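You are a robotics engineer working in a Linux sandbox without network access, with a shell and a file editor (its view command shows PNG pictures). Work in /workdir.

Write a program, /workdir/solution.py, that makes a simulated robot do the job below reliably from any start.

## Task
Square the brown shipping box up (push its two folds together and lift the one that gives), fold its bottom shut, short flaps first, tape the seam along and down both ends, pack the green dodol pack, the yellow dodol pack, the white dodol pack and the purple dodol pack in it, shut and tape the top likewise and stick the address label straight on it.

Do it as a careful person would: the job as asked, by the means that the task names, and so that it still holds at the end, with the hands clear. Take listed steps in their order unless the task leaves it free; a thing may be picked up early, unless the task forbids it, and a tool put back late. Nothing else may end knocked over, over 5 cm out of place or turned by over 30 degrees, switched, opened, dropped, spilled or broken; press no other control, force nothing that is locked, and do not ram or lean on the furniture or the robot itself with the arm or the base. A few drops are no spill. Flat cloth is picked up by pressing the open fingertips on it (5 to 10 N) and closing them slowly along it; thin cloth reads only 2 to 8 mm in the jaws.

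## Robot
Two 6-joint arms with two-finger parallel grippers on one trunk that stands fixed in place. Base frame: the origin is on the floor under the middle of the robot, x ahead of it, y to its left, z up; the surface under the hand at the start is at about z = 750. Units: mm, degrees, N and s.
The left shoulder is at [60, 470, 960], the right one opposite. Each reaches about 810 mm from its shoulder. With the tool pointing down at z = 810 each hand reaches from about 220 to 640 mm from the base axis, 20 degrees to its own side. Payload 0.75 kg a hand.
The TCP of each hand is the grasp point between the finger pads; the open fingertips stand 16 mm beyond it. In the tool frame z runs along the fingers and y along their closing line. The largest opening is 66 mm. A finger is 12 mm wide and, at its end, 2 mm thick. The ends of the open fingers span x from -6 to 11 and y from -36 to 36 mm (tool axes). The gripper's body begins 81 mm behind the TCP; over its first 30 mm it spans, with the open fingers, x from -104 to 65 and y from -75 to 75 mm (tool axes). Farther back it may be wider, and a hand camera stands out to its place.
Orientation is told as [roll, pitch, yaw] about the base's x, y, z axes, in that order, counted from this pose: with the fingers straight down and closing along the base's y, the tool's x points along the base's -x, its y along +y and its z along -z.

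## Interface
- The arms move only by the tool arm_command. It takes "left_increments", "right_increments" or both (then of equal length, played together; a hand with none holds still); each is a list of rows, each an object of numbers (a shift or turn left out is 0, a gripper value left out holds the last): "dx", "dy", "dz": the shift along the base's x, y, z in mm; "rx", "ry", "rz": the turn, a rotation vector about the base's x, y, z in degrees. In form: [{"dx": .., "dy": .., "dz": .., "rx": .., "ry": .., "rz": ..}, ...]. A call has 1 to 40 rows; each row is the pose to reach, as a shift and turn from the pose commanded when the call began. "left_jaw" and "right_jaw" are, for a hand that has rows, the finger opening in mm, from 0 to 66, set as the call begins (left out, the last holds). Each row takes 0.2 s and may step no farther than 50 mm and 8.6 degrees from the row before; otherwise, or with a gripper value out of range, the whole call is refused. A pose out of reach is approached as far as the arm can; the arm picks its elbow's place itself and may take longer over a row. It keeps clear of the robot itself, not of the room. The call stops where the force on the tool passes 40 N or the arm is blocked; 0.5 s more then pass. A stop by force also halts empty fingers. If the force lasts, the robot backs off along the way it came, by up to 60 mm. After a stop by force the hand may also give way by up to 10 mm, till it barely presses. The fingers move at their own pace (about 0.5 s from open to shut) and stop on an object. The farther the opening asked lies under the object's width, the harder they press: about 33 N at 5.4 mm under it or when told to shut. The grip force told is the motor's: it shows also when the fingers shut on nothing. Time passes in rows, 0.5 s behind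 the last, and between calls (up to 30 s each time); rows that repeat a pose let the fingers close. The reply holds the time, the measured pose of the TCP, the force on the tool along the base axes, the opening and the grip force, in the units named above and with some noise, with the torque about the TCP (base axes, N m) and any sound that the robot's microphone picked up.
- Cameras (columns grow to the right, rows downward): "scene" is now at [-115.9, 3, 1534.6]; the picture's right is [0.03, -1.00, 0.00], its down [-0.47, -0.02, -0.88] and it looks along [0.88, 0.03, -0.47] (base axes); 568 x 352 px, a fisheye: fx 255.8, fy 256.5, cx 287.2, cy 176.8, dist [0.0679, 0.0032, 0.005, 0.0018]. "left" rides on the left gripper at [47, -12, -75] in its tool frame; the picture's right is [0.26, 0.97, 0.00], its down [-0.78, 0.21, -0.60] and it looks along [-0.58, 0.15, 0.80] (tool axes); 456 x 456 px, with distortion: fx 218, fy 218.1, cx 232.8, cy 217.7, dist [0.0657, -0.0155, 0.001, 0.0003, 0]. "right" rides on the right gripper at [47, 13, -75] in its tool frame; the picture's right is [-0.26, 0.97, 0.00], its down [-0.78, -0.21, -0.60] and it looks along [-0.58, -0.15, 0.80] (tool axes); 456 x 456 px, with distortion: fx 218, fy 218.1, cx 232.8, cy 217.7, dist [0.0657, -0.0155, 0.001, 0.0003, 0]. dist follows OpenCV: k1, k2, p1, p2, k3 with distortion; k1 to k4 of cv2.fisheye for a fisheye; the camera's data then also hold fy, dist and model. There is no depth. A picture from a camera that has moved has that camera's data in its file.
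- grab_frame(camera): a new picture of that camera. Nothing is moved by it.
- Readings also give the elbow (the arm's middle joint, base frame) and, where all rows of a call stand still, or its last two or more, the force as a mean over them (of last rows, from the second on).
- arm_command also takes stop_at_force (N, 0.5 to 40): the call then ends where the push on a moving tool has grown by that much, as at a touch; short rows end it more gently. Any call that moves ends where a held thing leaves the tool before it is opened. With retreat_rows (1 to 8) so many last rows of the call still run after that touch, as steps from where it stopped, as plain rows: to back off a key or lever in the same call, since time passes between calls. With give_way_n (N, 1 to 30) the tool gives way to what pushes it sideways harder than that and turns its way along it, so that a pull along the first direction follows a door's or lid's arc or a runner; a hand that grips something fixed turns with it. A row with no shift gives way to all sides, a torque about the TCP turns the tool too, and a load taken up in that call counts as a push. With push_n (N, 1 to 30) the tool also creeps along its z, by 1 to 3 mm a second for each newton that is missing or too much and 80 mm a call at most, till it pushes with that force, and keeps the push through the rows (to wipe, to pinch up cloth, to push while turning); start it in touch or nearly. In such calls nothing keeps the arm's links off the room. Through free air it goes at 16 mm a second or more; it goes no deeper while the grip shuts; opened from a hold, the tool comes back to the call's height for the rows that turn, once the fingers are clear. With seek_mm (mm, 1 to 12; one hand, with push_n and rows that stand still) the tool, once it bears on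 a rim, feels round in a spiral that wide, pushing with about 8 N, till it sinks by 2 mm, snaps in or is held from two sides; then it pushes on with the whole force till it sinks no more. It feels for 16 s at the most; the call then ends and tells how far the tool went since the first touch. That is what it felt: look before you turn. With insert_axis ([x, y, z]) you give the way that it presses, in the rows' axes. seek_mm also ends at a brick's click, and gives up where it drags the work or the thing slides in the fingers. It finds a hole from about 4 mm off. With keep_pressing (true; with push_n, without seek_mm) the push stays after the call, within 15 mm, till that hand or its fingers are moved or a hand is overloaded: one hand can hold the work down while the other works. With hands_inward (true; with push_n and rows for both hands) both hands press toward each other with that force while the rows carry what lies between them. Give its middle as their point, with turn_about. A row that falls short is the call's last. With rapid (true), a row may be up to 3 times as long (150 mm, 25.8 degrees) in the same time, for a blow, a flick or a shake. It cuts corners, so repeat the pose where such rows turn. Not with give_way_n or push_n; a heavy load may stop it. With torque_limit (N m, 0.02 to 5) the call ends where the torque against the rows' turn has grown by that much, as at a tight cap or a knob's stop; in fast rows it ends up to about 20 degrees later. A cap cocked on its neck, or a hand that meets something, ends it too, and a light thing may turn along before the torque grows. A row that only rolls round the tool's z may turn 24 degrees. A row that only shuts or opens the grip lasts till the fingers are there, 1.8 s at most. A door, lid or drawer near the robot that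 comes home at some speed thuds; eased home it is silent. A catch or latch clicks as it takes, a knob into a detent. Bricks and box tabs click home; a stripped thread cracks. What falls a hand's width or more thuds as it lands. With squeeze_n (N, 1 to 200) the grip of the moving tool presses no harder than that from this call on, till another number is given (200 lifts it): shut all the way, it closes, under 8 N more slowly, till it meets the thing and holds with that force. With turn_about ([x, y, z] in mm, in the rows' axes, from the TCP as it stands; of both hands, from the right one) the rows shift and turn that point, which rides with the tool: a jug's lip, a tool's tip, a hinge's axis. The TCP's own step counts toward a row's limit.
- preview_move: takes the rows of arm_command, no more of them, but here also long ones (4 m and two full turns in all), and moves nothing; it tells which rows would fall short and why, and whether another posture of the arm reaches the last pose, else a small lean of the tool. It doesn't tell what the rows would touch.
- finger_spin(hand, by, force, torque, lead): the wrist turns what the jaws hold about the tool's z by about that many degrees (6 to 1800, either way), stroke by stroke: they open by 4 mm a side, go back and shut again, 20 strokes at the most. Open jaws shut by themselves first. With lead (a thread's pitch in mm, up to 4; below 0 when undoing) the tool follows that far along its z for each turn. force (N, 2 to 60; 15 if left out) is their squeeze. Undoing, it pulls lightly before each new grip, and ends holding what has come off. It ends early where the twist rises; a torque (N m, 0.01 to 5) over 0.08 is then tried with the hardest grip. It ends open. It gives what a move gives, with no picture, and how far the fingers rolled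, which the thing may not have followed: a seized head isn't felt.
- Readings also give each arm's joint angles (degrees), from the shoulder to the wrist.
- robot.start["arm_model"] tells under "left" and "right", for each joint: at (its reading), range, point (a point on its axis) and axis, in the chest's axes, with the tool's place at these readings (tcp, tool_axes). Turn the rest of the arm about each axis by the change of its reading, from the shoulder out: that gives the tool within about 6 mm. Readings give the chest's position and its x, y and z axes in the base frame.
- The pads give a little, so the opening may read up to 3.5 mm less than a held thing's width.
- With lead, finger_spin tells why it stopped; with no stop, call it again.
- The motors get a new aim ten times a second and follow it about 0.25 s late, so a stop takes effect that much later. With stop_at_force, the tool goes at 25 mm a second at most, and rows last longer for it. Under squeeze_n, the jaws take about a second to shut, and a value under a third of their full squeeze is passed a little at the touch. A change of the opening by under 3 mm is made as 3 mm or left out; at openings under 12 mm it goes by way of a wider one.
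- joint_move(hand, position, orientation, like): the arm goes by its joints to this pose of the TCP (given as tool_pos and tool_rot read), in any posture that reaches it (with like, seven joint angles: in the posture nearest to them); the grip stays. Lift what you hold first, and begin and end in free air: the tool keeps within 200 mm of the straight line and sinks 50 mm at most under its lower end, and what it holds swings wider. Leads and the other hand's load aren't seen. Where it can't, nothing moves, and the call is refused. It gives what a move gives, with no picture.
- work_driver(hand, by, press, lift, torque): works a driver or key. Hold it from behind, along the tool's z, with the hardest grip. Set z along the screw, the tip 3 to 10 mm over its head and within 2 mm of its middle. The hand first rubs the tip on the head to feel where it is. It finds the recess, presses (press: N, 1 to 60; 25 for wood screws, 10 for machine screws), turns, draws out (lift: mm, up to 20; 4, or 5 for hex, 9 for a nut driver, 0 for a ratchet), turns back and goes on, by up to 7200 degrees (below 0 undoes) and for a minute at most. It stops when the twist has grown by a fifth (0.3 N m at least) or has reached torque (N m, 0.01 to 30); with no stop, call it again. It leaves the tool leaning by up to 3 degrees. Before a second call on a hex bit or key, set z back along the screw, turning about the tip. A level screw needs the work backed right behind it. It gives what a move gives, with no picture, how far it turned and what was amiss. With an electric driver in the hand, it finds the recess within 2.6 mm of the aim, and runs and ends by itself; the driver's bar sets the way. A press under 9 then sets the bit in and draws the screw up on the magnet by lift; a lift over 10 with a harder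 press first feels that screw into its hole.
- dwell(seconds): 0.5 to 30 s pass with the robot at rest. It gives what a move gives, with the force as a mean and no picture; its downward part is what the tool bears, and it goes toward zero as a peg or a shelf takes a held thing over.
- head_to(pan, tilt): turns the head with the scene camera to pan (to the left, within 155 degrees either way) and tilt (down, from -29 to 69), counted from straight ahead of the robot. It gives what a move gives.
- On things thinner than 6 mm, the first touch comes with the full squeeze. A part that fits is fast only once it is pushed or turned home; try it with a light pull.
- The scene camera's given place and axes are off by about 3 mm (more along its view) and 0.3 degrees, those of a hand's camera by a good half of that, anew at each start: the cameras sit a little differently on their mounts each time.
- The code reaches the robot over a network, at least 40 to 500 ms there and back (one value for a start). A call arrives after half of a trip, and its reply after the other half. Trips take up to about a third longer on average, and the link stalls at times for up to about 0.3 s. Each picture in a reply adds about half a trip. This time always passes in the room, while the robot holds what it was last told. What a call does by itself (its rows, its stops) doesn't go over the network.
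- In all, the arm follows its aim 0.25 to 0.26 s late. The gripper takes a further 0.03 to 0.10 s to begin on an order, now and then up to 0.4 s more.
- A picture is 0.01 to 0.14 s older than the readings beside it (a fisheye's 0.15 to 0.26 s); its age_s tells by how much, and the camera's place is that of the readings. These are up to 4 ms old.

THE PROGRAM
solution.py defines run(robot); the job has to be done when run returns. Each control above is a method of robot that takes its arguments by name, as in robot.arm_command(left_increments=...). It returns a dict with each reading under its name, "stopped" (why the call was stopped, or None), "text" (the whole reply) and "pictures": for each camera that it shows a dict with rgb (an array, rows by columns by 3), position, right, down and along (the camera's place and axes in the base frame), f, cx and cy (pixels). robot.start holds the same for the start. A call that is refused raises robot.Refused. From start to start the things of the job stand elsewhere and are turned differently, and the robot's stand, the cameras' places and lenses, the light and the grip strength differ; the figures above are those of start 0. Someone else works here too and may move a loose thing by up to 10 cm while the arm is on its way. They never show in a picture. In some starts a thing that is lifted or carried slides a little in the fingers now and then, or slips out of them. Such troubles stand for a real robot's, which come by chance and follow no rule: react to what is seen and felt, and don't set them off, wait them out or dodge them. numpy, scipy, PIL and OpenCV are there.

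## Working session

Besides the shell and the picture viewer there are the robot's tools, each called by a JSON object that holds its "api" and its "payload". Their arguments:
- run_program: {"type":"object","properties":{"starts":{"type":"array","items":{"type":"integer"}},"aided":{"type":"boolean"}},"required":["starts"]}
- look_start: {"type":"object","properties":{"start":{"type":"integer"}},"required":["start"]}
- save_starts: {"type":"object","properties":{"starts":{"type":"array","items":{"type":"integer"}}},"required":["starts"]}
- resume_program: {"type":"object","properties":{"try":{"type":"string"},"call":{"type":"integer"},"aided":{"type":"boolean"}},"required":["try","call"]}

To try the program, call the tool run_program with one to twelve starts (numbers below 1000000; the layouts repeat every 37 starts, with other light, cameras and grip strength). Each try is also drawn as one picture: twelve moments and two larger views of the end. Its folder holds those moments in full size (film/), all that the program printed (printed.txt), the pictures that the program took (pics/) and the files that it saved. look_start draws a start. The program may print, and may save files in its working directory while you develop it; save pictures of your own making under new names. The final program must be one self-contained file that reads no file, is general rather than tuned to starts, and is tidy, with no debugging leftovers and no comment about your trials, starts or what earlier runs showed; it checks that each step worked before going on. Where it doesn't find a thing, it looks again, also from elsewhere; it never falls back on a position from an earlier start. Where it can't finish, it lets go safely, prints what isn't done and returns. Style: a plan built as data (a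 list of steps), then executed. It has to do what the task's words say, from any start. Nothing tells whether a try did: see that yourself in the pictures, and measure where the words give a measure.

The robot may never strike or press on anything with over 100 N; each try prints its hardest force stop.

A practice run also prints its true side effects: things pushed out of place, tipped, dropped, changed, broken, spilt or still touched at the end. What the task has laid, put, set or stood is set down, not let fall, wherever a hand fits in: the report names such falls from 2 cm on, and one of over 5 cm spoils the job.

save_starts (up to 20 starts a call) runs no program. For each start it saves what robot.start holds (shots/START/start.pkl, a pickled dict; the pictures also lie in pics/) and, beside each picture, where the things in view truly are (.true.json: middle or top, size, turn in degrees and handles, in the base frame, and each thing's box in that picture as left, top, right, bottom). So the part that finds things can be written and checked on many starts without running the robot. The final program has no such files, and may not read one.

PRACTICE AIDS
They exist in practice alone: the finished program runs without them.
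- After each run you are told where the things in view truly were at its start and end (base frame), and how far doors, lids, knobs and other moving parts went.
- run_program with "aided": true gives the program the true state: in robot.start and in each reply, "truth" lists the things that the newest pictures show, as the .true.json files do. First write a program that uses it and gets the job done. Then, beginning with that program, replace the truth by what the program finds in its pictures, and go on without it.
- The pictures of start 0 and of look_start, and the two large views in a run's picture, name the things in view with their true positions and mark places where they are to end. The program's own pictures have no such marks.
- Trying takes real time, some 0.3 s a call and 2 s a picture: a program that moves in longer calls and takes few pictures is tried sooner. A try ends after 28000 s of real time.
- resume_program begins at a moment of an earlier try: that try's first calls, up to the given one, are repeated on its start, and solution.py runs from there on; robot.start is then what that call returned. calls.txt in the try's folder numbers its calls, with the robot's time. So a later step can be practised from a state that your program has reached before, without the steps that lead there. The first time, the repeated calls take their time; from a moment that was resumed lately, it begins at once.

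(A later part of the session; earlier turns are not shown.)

{"api": "run_program", "payload": {"starts": [43,44,45,46,47,48,49,50]}}

```text
start 43: the program ran to its end; ended at 1745 s after 532 calls; force stops 0; side effects: none; picture: runs/104_start43/film.png
truly, at the start (base frame, mm): green dodol pack middle [367.0, 128.0, 768.0], turned -56.0 degrees; brown shipping box inside top [461.0, -202.0, 833.0], turned -121.0 degrees; yellow dodol pack middle [428.0, 13.0, 768.0], turned 108.0 degrees; white dodol pack middle [485.0, 156.0, 768.0], turned 2.0 degrees; purple dodol pack middle [526.0, 27.0, 768.0], turned -49.0 degrees; address label middle [641.0, 118.0, 825.0], turned -105.0 degrees; brown shipping box left bottom flap middle [439.0, -154.0, 758.0], turned to 0.0 degrees (shut 90.0, open 0.0); brown shipping box front bottom flap middle [421.0, -178.0, 752.0], turned to 0.0 degrees (shut 90.0, open 0.0); brown shipping box back bottom flap middle [339.0, -315.0, 761.0], turned to 0.0 degrees (shut 90.0, open 0.0); brown shipping box left wall middle [512.0, -197.0, 758.0], turned to 2.0 degrees (shut 90.0, open 0.0); label feeder middle [677.0, 108.0, 787.0], turned -105.0 degrees; brown shipping box back wall middle [415.0, -361.0, 761.0], turned to 178.0 degrees (shut 90.0, open 0.0)
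truly, at the end (base frame, mm): brown shipping box middle [426.0, 27.0, 800.0], turned -29.0 degrees; address label middle [396.0, -14.0, 850.0], turned -118.0 degrees; red tape gun middle [534.0, -564.0, 779.0], turned -1.0 degrees
truly, parts that move: brown shipping box left bottom flap turns from 90 (shut) to 0 (open) degrees: 0 at the start, -2 to 145.8 on the way, 89.7 at the end; brown shipping box front bottom flap turns from 90 (shut) to 0 (open) degrees: 0 at the start, -2.2 to 90.3 on the way, 90 at the end; brown shipping box back bottom flap turns from 90 (shut) to 0 (open) degrees: 0 at the start, -4.6 to 90.3 on the way, 90 at the end; brown shipping box left wall turns from 90 (shut) to 0 (open) degrees: 2 at the start, 2 to 135 on the way, 88.3 at the end; brown shipping box back wall turns from 90 (shut) to 0 (open) degrees: 178 at the start, 45 to 178 on the way, 91.7 at the end; brown shipping box back top flap turns from 90 (shut) to 0 (open) degrees: 0 at the start, -35.9 to 90.3 on the way, 90.2 at the end; brown shipping box left top flap turns from 90 (shut) to 0 (open) degrees: 0 at the start, 0 to 99.9 on the way, 90 at the end; brown shipping box front top flap turns from 90 (shut) to 0 (open) degrees: 0 at the start, -32.4 to 90.6 on the way, 90.3 at the end
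[d28][d34]6@293 rrrrrrrrrrrrrrrrrS; [d26][d38]13@490 rrrrrrrrrrrrrrrrrS; 15@532 ;

start 44: the program ran to its end; ended at 352 s after 151 calls; force stops 0; side effects: order soursop is still touched; order ginger is still touched; order yam is still touched; picture: runs/104_start44/film.png
truly, at the start (base frame, mm): brown shipping box middle [412.0, -82.0, 752.0], turned -77.0 degrees; green dodol pack middle [404.0, 206.0, 768.0], turned 175.0 degrees; brown shipping box inside top [371.0, -91.0, 833.0], turned -77.0 degrees; yellow dodol pack middle [367.0, 120.0, 768.0], turned -174.0 degrees; white dodol pack middle [538.0, 252.0, 768.0], turned 139.0 degrees; purple dodol pack middle [562.0, 144.0, 768.0], turned 77.0 degrees; address label middle [663.0, 189.0, 825.0], turned -65.0 degrees; brown shipping box left bottom flap middle [322.0, -72.0, 758.0], turned to 0.0 degrees (shut 90.0, open 0.0); brown shipping box left wall middle [405.0, -53.0, 758.0], turned to 2.0 degrees (shut 90.0, open 0.0); brown shipping box front bottom flap middle [325.0, -102.0, 752.0], turned to 0.0 degrees (shut 90.0, open 0.0); brown shipping box left top flap middle [488.0, -34.0, 758.0], turned to 0.0 degrees (shut 90.0, open 0.0); brown shipping box front top flap middle [498.0, -62.0, 752.0], turned to 0.0 degrees (shut 90.0, open 0.0); brown shipping box back bottom flap middle [361.0, -258.0, 761.0], turned to 0.0 degrees (shut 90.0, open 0.0); brown shipping box back wall middle [447.0, -238.0, 761.0], turned to 178.0 degrees (shut 90.0, open 0.0); brown shipping box back top flap middle [534.0, -218.0, 761.0], turned to 0.0 degrees (shut 90.0, open 0.0); label feeder middle [697.0, 205.0, 787.0], turned -65.0 degrees
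truly, at the end (base frame, mm): green dodol pack middle [57.0, 81.0, 851.0], turned 89.0 degrees; brown shipping box inside top [371.0, -91.0, 833.0], turned -77.0 degrees; yellow dodol pack middle [-43.0, 82.0, 851.0], turned 89.0 degrees; white dodol pack middle [538.0, 252.0, 768.0], turned 139.0 degrees; purple dodol pack middle [58.0, 212.0, 851.0], turned 90.0 degrees; address label middle [663.0, 189.0, 825.0], turned -65.0 degrees
truly, parts that move: brown shipping box left bottom flap turns from 90 (shut) to 0 (open) degrees: 0 at the start, 0 to 0 on the way, 0 at the end; brown shipping box left wall turns from 90 (shut) to 0 (open) degrees: 2 at the start, 2 to 2 on the way, 2 at the end; brown shipping box front bottom flap turns from 90 (shut) to 0 (open) degrees: 0 at the start, 0 to 0 on the way, 0 at the end; brown shipping box left top flap turns from 90 (shut) to 0 (open) degrees: 0 at the start, 0 to 0 on the way, 0 at the end; brown shipping box front top flap turns from 90 (shut) to 0 (open) degrees: 0 at the start, 0 to 0 on the way, 0 at the end; brown shipping box back bottom flap turns from 90 (shut) to 0 (open) degrees: 0 at the start, 0 to 0 on the way, 0 at the end; brown shipping box back wall turns from 90 (shut) to 0 (open) degrees: 178 at the start, 178 to 178 on the way, 178 at the end; brown shipping box back top flap turns from 90 (shut) to 0 (open) degrees: 0 at the start, 0 to 0 on the way, 0 at the end
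FAILED 2@105 neither hand has room and reach at the white put_aside slide_pack 
    box l 431 -159 -77 sq 2 [0 0 0 0]
FAILED 2@112 neither hand has room and reach at the white put_aside slide_pack 
    box l 432 -159 -77 sq 2 [0 0 0 0]
FAILED 2@118 neither hand has room and reach at the white put_aside slide_pack 
    box l 432 -159 -77 sq 2 [0 0 0 0]
FAILED 2@124 neither hand has room and reach at the white put_aside slide_pack 
    box l 432 -159 -77 sq 2 [0 0 0 0]
FAILED 2@130 neither hand has room and reach at the white put_aside slide_pack 
    box l 432 -159 -77 sq 2 [0 0 0 0]
FAILED 2@136 neither hand has room and reach at the white put_aside slide_pack 
    box l 432 -159 -77 sq 2 [0 0 0 0]
FAILED 2@142 neither hand has room and reach at the white put_aside slide_pack 
    box l 432 -159 -77 sq 2 [0 0 0 0]
FAILED 2@148 neither hand has room and reach at the white put_aside slide_pack 
    box l 432 -159 -77 sq 2 [0 0 0 0]

start 45: the program ran to its end; ended at 1762 s after 596 calls; force stops 0; side effects: none; picture: runs/104_start45/film.png
truly, at the start (base frame, mm): brown shipping box middle [473.0, -80.0, 752.0], turned -67.0 degrees; green dodol pack middle [409.0, 222.0, 768.0], turned -10.0 degrees; brown shipping box inside top [434.0, -97.0, 833.0], turned -67.0 degrees; yellow dodol pack middle [426.0, 128.0, 768.0], turned 105.0 degrees; white dodol pack middle [525.0, 267.0, 768.0], turned 156.0 degrees; purple dodol pack middle [540.0, 156.0, 768.0], turned -76.0 degrees; address label middle [643.0, 183.0, 825.0], turned -90.0 degrees; brown shipping box left bottom flap middle [383.0, -86.0, 758.0], turned to 0.0 degrees (shut 90.0, open 0.0); brown shipping box front bottom flap middle [391.0, -115.0, 752.0], turned to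 0.0 degrees (shut 90.0, open 0.0); brown shipping box left wall middle [461.0, -52.0, 758.0], turned to 2.0 degrees (shut 90.0, open 0.0); brown shipping box back bottom flap middle [454.0, -262.0, 761.0], turned to 0.0 degrees (shut 90.0, open 0.0); brown shipping box left top flap middle [539.0, -19.0, 758.0], turned to 0.0 degrees (shut 90.0, open 0.0); brown shipping box front top flap middle [555.0, -45.0, 752.0], turned to 0.0 degrees (shut 90.0, open 0.0); brown shipping box back wall middle [536.0, -227.0, 761.0], turned to 178.0 degrees (shut 90.0, open 0.0)
truly, at the end (base frame, mm): brown shipping box middle [412.0, 37.0, 800.0], turned -22.0 degrees; address label middle [396.0, -4.0, 850.0], turned -112.0 degrees
truly, parts that move: brown shipping box left bottom flap turns from 90 (shut) to 0 (open) degrees: 0 at the start, 0 to 149 on the way, 89.7 at the end; brown shipping box front bottom flap turns from 90 (shut) to 0 (open) degrees: 0 at the start, -4.3 to 90.3 on the way, 90 at the end; brown shipping box left wall turns from 90 (shut) to 0 (open) degrees: 2 at the start, 2 to 135 on the way, 87.6 at the end; brown shipping box back bottom flap turns from 90 (shut) to 0 (open) degrees: 0 at the start, -2 to 90.3 on the way, 90 at the end; brown shipping box left top flap turns from 90 (shut) to 0 (open) degrees: 0 at the start, 0 to 99.4 on the way, 90 at the end; brown shipping box front top flap turns from 90 (shut) to 0 (open) degrees: 0 at the start, -34.5 to 90.5 on the way, 90.3 at the end; brown shipping box back wall turns from 90 (shut) to 0 (open) degrees: 178 at the start, 45 to 178 on the way, 92.4 at the end; brown shipping box back top flap turns from 90 (shut) to 0 (open) degrees: 0 at the start, -34.7 to 90.3 on the way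, 90.2 at the end
FAILED 2@89 a move was stopped: row 7 (left hand): the held thing left the tool put_aside take_pack 
    box l 504 -153 -67 sq 2 [0 0 0 0]
2@140 ; FAILED 6@276 a move was stopped: row 10 (right hand): the held thing left the tool tape take_gun 
    box b 384 -32 -27 sq 93 [90 90 90 90]
[d22][d39]6@352 rrrrrrrrrrrrrrrrrS; [d33][d39]13@554 rrrrrrrrrrrrrrrrrS; 15@596 ;

start 46: the program ran to its end; ended at 1550 s after 499 calls; force stops 0; side effects: none; picture: runs/104_start46/film.png
truly, at the start (base frame, mm): brown shipping box middle [448.0, -215.0, 752.0], turned -93.0 degrees; green dodol pack middle [345.0, 128.0, 768.0], turned -173.0 degrees; brown shipping box inside top [406.0, -213.0, 833.0], turned -93.0 degrees; yellow dodol pack middle [385.0, 14.0, 768.0], turned 17.0 degrees; white dodol pack middle [459.0, 144.0, 768.0], turned 86.0 degrees; purple dodol pack middle [498.0, 35.0, 768.0], turned 7.0 degrees; address label middle [600.0, 83.0, 825.0], turned -104.0 degrees; brown shipping box front bottom flap middle [359.0, -210.0, 752.0], turned to 0.0 degrees (shut 90.0, open 0.0); brown shipping box left bottom flap middle [365.0, -180.0, 758.0], turned to 0.0 degrees (shut 90.0, open 0.0); brown shipping box left wall middle [450.0, -185.0, 758.0], turned to 2.0 degrees (shut 90.0, open 0.0); brown shipping box back bottom flap middle [351.0, -370.0, 761.0], turned to 0.0 degrees (shut 90.0, open 0.0); brown shipping box back wall middle [439.0, -375.0, 761.0], turned to 178.0 degrees (shut 90.0, open 0.0); brown shipping box left top flap middle [535.0, -190.0, 758.0], turned to 0.0 degrees (shut 90.0, open 0.0); brown shipping box front top flap middle [537.0, -220.0, 752.0], turned to 0.0 degrees (shut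 90.0, open 0.0); brown shipping box back top flap middle [528.0, -380.0, 761.0], turned to 0.0 degrees (shut 90.0, open 0.0); label feeder middle [637.0, 74.0, 787.0], turned -104.0 degrees
truly, at the end (base frame, mm): brown shipping box middle [418.0, 30.0, 800.0], turned -25.0 degrees; address label middle [400.0, -12.0, 850.0], turned -115.0 degrees; red tape gun middle [549.0, -589.0, 779.0], turned 18.0 degrees
truly, parts that move: brown shipping box front bottom flap turns from 90 (shut) to 0 (open) degrees: 0 at the start, -2.4 to 90.3 on the way, 90 at the end; brown shipping box left bottom flap turns from 90 (shut) to 0 (open) degrees: 0 at the start, 0 to 146.7 on the way, 89.7 at the end; brown shipping box left wall turns from 90 (shut) to 0 (open) degrees: 2 at the start, 2 to 135 on the way, 88.3 at the end; brown shipping box back bottom flap turns from 90 (shut) to 0 (open) degrees: 0 at the start, -2 to 90.3 on the way, 90 at the end; brown shipping box back wall turns from 90 (shut) to 0 (open) degrees: 178 at the start, 45 to 178 on the way, 91.7 at the end; brown shipping box left top flap turns from 90 (shut) to 0 (open) degrees: 0 at the start, 0 to 99 on the way, 90 at the end; brown shipping box front top flap turns from 90 (shut) to 0 (open) degrees: 0 at the start, -32.9 to 90.6 on the way, 90.2 at the end; brown shipping box back top flap turns from 90 (shut) to 0 (open) degrees: 0 at the start, -35.8 to 90.3 on the way, 90.2 at the end
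[d22][d37]6@258 rrrrrrrrrrrrrrrrrS; [d28][d36]13@452 rrrrrrrrrrrrrrrrrS; 15@499 ;

start 47: the program ran to its end; ended at 1573 s after 514 calls; force stops 0; side effects: none; picture: runs/104_start47/film.png
truly, at the start (base frame, mm): green dodol pack middle [391.0, 124.0, 768.0], turned -9.0 degrees; brown shipping box inside top [482.0, -158.0, 833.0], turned -107.0 degrees; yellow dodol pack middle [367.0, 24.0, 768.0], turned 98.0 degrees; white dodol pack middle [511.0, 133.0, 768.0], turned -3.0 degrees; purple dodol pack middle [525.0, 42.0, 768.0], turned 24.0 degrees; address label middle [669.0, 103.0, 825.0], turned -103.0 degrees; brown shipping box back bottom flap middle [390.0, -296.0, 761.0], turned to 0.0 degrees (shut 90.0, open 0.0); brown shipping box front bottom flap middle [438.0, -144.0, 752.0], turned to 0.0 degrees (shut 90.0, open 0.0); brown shipping box left bottom flap middle [450.0, -116.0, 758.0], turned to 0.0 degrees (shut 90.0, open 0.0); brown shipping box back wall middle [474.0, -323.0, 761.0], turned to 178.0 degrees (shut 90.0, open 0.0); brown shipping box left wall middle [531.0, -142.0, 758.0], turned to 2.0 degrees (shut 90.0, open 0.0); brown shipping box back top flap middle [559.0, -350.0, 761.0], turned to 0.0 degrees (shut 90.0, open 0.0); brown shipping box front top flap middle [607.0, -197.0, 752.0], turned to 0.0 degrees (shut 90.0, open 0.0); brown shipping box left top flap middle [613.0, -167.0, 758.0], turned to 0.0 degrees (shut 90.0, open 0.0)
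truly, at the end (base frame, mm): brown shipping box middle [416.0, 34.0, 800.0], turned -25.0 degrees; address label middle [399.0, -8.0, 850.0], turned -115.0 degrees
truly, parts that move: brown shipping box back bottom flap turns from 90 (shut) to 0 (open) degrees: 0 at the start, -2 to 90.3 on the way, 90 at the end; brown shipping box front bottom flap turns from 90 (shut) to 0 (open) degrees: 0 at the start, -2.3 to 90.3 on the way, 90 at the end; brown shipping box left bottom flap turns from 90 (shut) to 0 (open) degrees: 0 at the start, 0 to 145.4 on the way, 89.7 at the end; brown shipping box back wall turns from 90 (shut) to 0 (open) degrees: 178 at the start, 45 to 178 on the way, 91.5 at the end; brown shipping box left wall turns from 90 (shut) to 0 (open) degrees: 2 at the start, 2 to 135 on the way, 88.5 at the end; brown shipping box back top flap turns from 90 (shut) to 0 (open) degrees: 0 at the start, -35.1 to 90.3 on the way, 90.2 at the end; brown shipping box front top flap turns from 90 (shut) to 0 (open) degrees: 0 at the start, -33.5 to 90.6 on the way, 90.3 at the end; brown shipping box left top flap turns from 90 (shut) to 0 (open) degrees: 0 at the start, 0 to 99.2 on the way, 90 at the end
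[d19][d40]6@270 rrrrrrrrrrrrrrrrrS; [d23][d41]13@472 rrrrrrrrrrrrrrrrrS; 15@514 ;

start 48: the program ran to its end; ended at 1985 s after 692 calls; force stops 0; side effects: none; picture: runs/104_start48/film.png
truly, at the start (base frame, mm): green dodol pack middle [339.0, 109.0, 768.0], turned 26.0 degrees; brown shipping box inside top [448.0, -198.0, 833.0], turned -90.0 degrees; yellow dodol pack middle [328.0, -37.0, 768.0], turned 105.0 degrees; white dodol pack middle [491.0, 111.0, 768.0], turned -54.0 degrees; purple dodol pack middle [498.0, -2.0, 768.0], turned 6.0 degrees; address label middle [613.0, 57.0, 825.0], turned -90.0 degrees; brown shipping box left bottom flap middle [405.0, -167.0, 758.0], turned to 0.0 degrees (shut 90.0, open 0.0); brown shipping box front bottom flap middle [401.0, -198.0, 752.0], turned to 0.0 degrees (shut 90.0, open 0.0); brown shipping box left wall middle [490.0, -167.0, 758.0], turned to 2.0 degrees (shut 90.0, open 0.0); brown shipping box back bottom flap middle [401.0, -357.0, 761.0], turned to 0.0 degrees (shut 90.0, open 0.0); brown shipping box back wall middle [490.0, -357.0, 761.0], turned to 178.0 degrees (shut 90.0, open 0.0); brown shipping box left top flap middle [575.0, -167.0, 758.0], turned to 0.0 degrees (shut 90.0, open 0.0); brown shipping box front top flap middle [579.0, -198.0, 752.0], turned to 0.0 degrees (shut 90.0, open 0.0)
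truly, at the end (base frame, mm): brown shipping box middle [408.0, 39.0, 800.0], turned -26.0 degrees; address label middle [393.0, -2.0, 850.0], turned -118.0 degrees; red tape gun middle [509.0, -602.0, 779.0], turned 11.0 degrees
truly, parts that move: brown shipping box left bottom flap turns from 90 (shut) to 0 (open) degrees: 0 at the start, 0 to 146.9 on the way, 89.7 at the end; brown shipping box front bottom flap turns from 90 (shut) to 0 (open) degrees: 0 at the start, -2.3 to 90.3 on the way, 90 at the end; brown shipping box left wall turns from 90 (shut) to 0 (open) degrees: 2 at the start, 2 to 135 on the way, 88.2 at the end; brown shipping box back bottom flap turns from 90 (shut) to 0 (open) degrees: 0 at the start, -2 to 90.3 on the way, 90 at the end; brown shipping box back wall turns from 90 (shut) to 0 (open) degrees: 178 at the start, 45 to 178 on the way, 91.8 at the end; brown shipping box left top flap turns from 90 (shut) to 0 (open) degrees: 0 at the start, 0 to 99.3 on the way, 90 at the end; brown shipping box front top flap turns from 90 (shut) to 0 (open) degrees: 0 at the start, -34.7 to 90.6 on the way, 90.3 at the end; brown shipping box back top flap turns from 90 (shut) to 0 (open) degrees: 0 at the start, -33.5 to 90.3 on the way, 90.2 at the end
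[d23]FAILED 6@265 the tape was not heard to stick down both ends check_tape rrrrrrrrrrrrrrrrS
    box b 403 -58 -23 sq 93 [82 90 90 90]
[d28]FAILED 6@363 the tape was not heard to stick down both ends check_tape rrrrrrrrrrrrrrrrrrS
    box b 406 -52 -26 sq 93 [90 90 90 90]
[d30][d53]6@449 rrrrrrrrrrrrrrrrrrS; [d35]13@646 rrrrrrrrrrrrrrrrrrS; 15@692 ;

start 49: the program ran to its end; ended at 1518 s after 525 calls; force stops 0; side effects: none; picture: runs/104_start49/film.png
truly, at the start (base frame, mm): brown shipping box middle [451.0, -127.0, 752.0], turned -98.0 degrees; green dodol pack middle [294.0, 187.0, 768.0], turned 151.0 degrees; brown shipping box inside top [410.0, -121.0, 833.0], turned -98.0 degrees; yellow dodol pack middle [353.0, 93.0, 768.0], turned 17.0 degrees; white dodol pack middle [464.0, 102.0, 768.0], turned -1.0 degrees; purple dodol pack middle [584.0, 51.0, 768.0], turned -11.0 degrees; address label middle [573.0, 181.0, 825.0], turned -94.0 degrees; brown shipping box left bottom flap middle [372.0, -85.0, 758.0], turned to 0.0 degrees (shut 90.0, open 0.0); brown shipping box front bottom flap middle [364.0, -114.0, 752.0], turned to 0.0 degrees (shut 90.0, open 0.0); brown shipping box left wall middle [456.0, -97.0, 758.0], turned to 2.0 degrees (shut 90.0, open 0.0); brown shipping box back bottom flap middle [341.0, -272.0, 761.0], turned to 0.0 degrees (shut 90.0, open 0.0); brown shipping box left top flap middle [540.0, -109.0, 758.0], turned to 0.0 degrees (shut 90.0, open 0.0); brown shipping box back wall middle [429.0, -285.0, 761.0], turned to 178.0 degrees (shut 90.0, open 0.0); brown shipping box front top flap middle [539.0, -139.0, 752.0], turned to 0.0 degrees (shut 90.0, open 0.0); brown shipping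 box back top flap middle [517.0, -298.0, 761.0], turned to 0.0 degrees (shut 90.0, open 0.0); label feeder middle [611.0, 178.0, 787.0], turned -94.0 degrees
truly, at the end (base frame, mm): brown shipping box middle [422.0, 33.0, 800.0], turned -28.0 degrees; address label middle [401.0, -7.0, 850.0], turned -117.0 degrees; red tape gun middle [474.0, -498.0, 779.0], turned 15.0 degrees
truly, parts that move: brown shipping box left bottom flap turns from 90 (shut) to 0 (open) degrees: 0 at the start, 0 to 145.5 on the way, 89.7 at the end; brown shipping box front bottom flap turns from 90 (shut) to 0 (open) degrees: 0 at the start, -2.7 to 90.3 on the way, 90 at the end; brown shipping box left wall turns from 90 (shut) to 0 (open) degrees: 2 at the start, 2 to 135 on the way, 87.6 at the end; brown shipping box back bottom flap turns from 90 (shut) to 0 (open) degrees: 0 at the start, -2 to 90.3 on the way, 90 at the end; brown shipping box left top flap turns from 90 (shut) to 0 (open) degrees: 0 at the start, 0 to 100.1 on the way, 90 at the end; brown shipping box back wall turns from 90 (shut) to 0 (open) degrees: 178 at the start, 45 to 178 on the way, 92.4 at the end; brown shipping box front top flap turns from 90 (shut) to 0 (open) degrees: 0 at the start, -32.6 to 90.5 on the way, 90.3 at the end; brown shipping box back top flap turns from 90 (shut) to 0 (open) degrees: 0 at the start, -34.5 to 90.3 on the way, 90.2 at the end
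[d23][d37]FAILED 6@254 a move was stopped: row 25 (right hand): the held thing left the tool return_gun put_gun_back rrrrrrrrrrrrrrrrrS thud 
    box b 387 -46 -27 sq 91 [90 90 90 90]
6@279 ; [365 w moved][d23][d37]13@483 rrrrrrrrrrrrrrrrrS; 15@525 ;

start 50: the program ran to its end; ended at 666 s after 214 calls; force stops 0; side effects: order soursop is still touched; order ginger is still touched; order coconut is still touched; order yam is still touched; picture: runs/104_start50/film.png
truly, at the start (base frame, mm): brown shipping box middle [436.0, -117.0, 752.0], turned -58.0 degrees; green dodol pack middle [305.0, 205.0, 768.0], turned -9.0 degrees; brown shipping box inside top [400.0, -139.0, 833.0], turned -58.0 degrees; yellow dodol pack middle [315.0, 74.0, 768.0], turned -180.0 degrees; white dodol pack middle [415.0, 197.0, 768.0], turned -16.0 degrees; purple dodol pack middle [434.0, 115.0, 768.0], turned 1.0 degrees; address label middle [549.0, 139.0, 825.0], turned -91.0 degrees; brown shipping box left bottom flap middle [348.0, -136.0, 758.0], turned to 0.0 degrees (shut 90.0, open 0.0); brown shipping box front bottom flap middle [360.0, -164.0, 752.0], turned to 0.0 degrees (shut 90.0, open 0.0); brown shipping box left wall middle [420.0, -91.0, 758.0], turned to 2.0 degrees (shut 90.0, open 0.0); brown shipping box left top flap middle [492.0, -46.0, 758.0], turned to 0.0 degrees (shut 90.0, open 0.0); brown shipping box front top flap middle [511.0, -70.0, 752.0], turned to 0.0 degrees (shut 90.0, open 0.0); label feeder middle [587.0, 138.0, 787.0], turned -91.0 degrees; brown shipping box back bottom flap middle [445.0, -299.0, 761.0], turned to 0.0 degrees (shut 90.0, open 0.0); brown shipping box back wall middle [520.0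, -252.0, 761.0], turned to 178.0 degrees (shut 90.0, open 0.0); brown shipping box back top flap middle [596.0, -205.0, 761.0], turned to 0.0 degrees (shut 90.0, open 0.0)
truly, at the end (base frame, mm): brown shipping box middle [418.0, -182.0, 752.0], turned -47.0 degrees; green dodol pack middle [57.0, 82.0, 851.0], turned -90.0 degrees; brown shipping box inside top [388.0, -211.0, 833.0], turned -47.0 degrees; yellow dodol pack middle [-43.0, 83.0, 851.0], turned 90.0 degrees; white dodol pack middle [57.0, 213.0, 851.0], turned -90.0 degrees; purple dodol pack middle [-42.0, 213.0, 851.0], turned -90.0 degrees; address label middle [549.0, 139.0, 825.0], turned -91.0 degrees; brown shipping box left wall middle [395.0, -157.0, 777.0], turned to 15.8 degrees (shut 90.0, open 0.0); brown shipping box left top flap middle [458.0, -99.0, 777.0], turned to -0.0 degrees (shut 90.0, open 0.0); brown shipping box left bottom flap middle [333.0, -215.0, 777.0], turned to -0.0 degrees (shut 90.0, open 0.0); brown shipping box front bottom flap middle [353.0, -242.0, 752.0], turned to 0.0 degrees (shut 90.0, open 0.0); brown shipping box back wall middle [523.0, -294.0, 799.0], turned to 164.2 degrees (shut 90.0, open 0.0); brown shipping box back top flap middle [588.0, -234.0, 799.0], turned to 0.0 degrees (shut 90.0, open 0.0); brown shipping box back bottom flap middle [458.0, -355.0, 799.0], turned to 0.0 degrees (shut 90.0, open 0.0); brown shipping box right top flap middle [608.0, -261.0, 774.0], turned to -0.1 degrees (shut 90.0, open 0.0); brown shipping box right bottom flap middle [484.0, -377.0, 774.0], turned to -0.1 degrees (shut 90.0, open 0.0)
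truly, parts that move: brown shipping box left bottom flap turns from 90 (shut) to 0 (open) degrees: 0 at the start, 0 to 0 on the way, -0 at the end; brown shipping box front bottom flap turns from 90 (shut) to 0 (open) degrees: 0 at the start, 0 to 0 on the way, 0 at the end; brown shipping box left wall turns from 90 (shut) to 0 (open) degrees: 2 at the start, 2 to 56.2 on the way, 15.8 at the end; brown shipping box left top flap turns from 90 (shut) to 0 (open) degrees: 0 at the start, 0 to 0 on the way, -0 at the end; brown shipping box front top flap turns from 90 (shut) to 0 (open) degrees: 0 at the start, 0 to 0 on the way, 0 at the end; brown shipping box back bottom flap turns from 90 (shut) to 0 (open) degrees: 0 at the start, 0 to 0 on the way, 0 at the end; brown shipping box back wall turns from 90 (shut) to 0 (open) degrees: 178 at the start, 123.8 to 178 on the way, 164.2 at the end; brown shipping box back top flap turns from 90 (shut) to 0 (open) degrees: 0 at the start, 0 to 0 on the way, 0 at the end
FAILED 3@141 the right hand has no room or no reach at the box square_up reach 
    box l 475 -241 -47 sq 15 [0 0 0 0]
FAILED 3@151 the right hand has no room or no reach at the box square_up reach 
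    box l 475 -241 -47 sq 15 [0 0 0 0]
FAILED 3@161 the right hand has no room or no reach at the box square_up reach 
    box l 475 -241 -47 sq 15 [0 0 0 0]
FAILED 3@171 the right hand has no room or no reach at the box square_up reach 
    box l 475 -241 -47 sq 15 [0 0 0 0]
FAILED 3@181 the right hand has no room or no reach at the box square_up reach 
    box l 475 -241 -47 sq 15 [0 0 0 0]
FAILED 3@191 the right hand has no room or no reach at the box square_up reach 
    box l 475 -241 -47 sq 15 [0 0 0 0]
FAILED 3@201 the right hand has no room or no reach at the box square_up reach 
    box l 475 -241 -47 sq 15 [0 0 0 0]
FAILED 3@211 the right hand has no room or no reach at the box square_up reach 
    box l 475 -241 -47 sq 15 [0 0 0 0]
```

```bash
cd /workdir; ls; wc -l prog/*; cat bd.sh final.sh dryall.sh
```

```text
__pycache__
at.py
bd.sh
dev.py
dry.py
dryall.sh
e1.py
e2.py
e3.py
e4.py
e5.py
ed.py
exp
final.sh
fs.py
fs2.py
margin.py
mk.sh
mont.py
nearstat.py
old
pics
prog
rips.py
roller.py
rollstat.py
rollstat2.py
rp.py
runs
shots
solution.py
sq.py
src
start0
t1.py
t10.py
t11.py
t12.py
t2.py
t3.py
t4.py
t5.py
t6.py
t7.py
t8.py
t9.py
tables.json
tables0.json
tr.py
v
    17 prog/00_head.py
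   266 prog/10_geometry.py
   217 prog/20_shapes.py
   252 prog/30_arms.py
   306 prog/40_view.py
   297 prog/50_world.py
   468 prog/60_paths.py
   183 prog/70_room.py
   561 prog/80_steps.py
    46 prog/90_run.py
   120 prog/95_debug.py
    65 prog/96_devrun.py
  2798 total
#!/bin/bash
# dev build: bd.sh FIRST UPTO [run whose state FIRST is loaded] [extra file]
cd /workdir
{ cat prog/[0-8]*.py prog/90_*.py prog/95_debug.py prog/96_devrun.py
  echo; echo "FIRST, UPTO, VERBOSE, TRIES = $1, $2, ${V:-1}, ${T:-2}"
  if [ -n "$3" ] && [ "$3" != - ]; then printf 'STATE = "/workdir/runs/%s/state%02d.pkl"\n' $3 ${S:-$1}; else echo "STATE = None"; fi
  [ -n "$4" ] && cat $4; } > solution.py
python3 -m py_compile solution.py && echo built; if [ -n "$3" ] && [ "$3" != - ]; then python3 at.py $3 ${S:-$1}; fi
#!/bin/bash
cd /workdir; cat prog/[0-8]*.py prog/90_*.py | python3 -c "
import sys; print(sys.stdin.read().rstrip())" > solution.py; python3 -m py_compile solution.py && wc -l solution.py
#!/bin/bash
cd /workdir; export OMP_NUM_THREADS=1 OPENBLAS_NUM_THREADS=1
python3 dry.py $1 $(seq 0 2 36) > v/d0.txt 2>&1 & python3 dry.py $1 $(seq 1 2 35) > v/d1.txt 2>&1; wait; sort -n v/d0.txt v/d1.txt > v/dry.txt
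```

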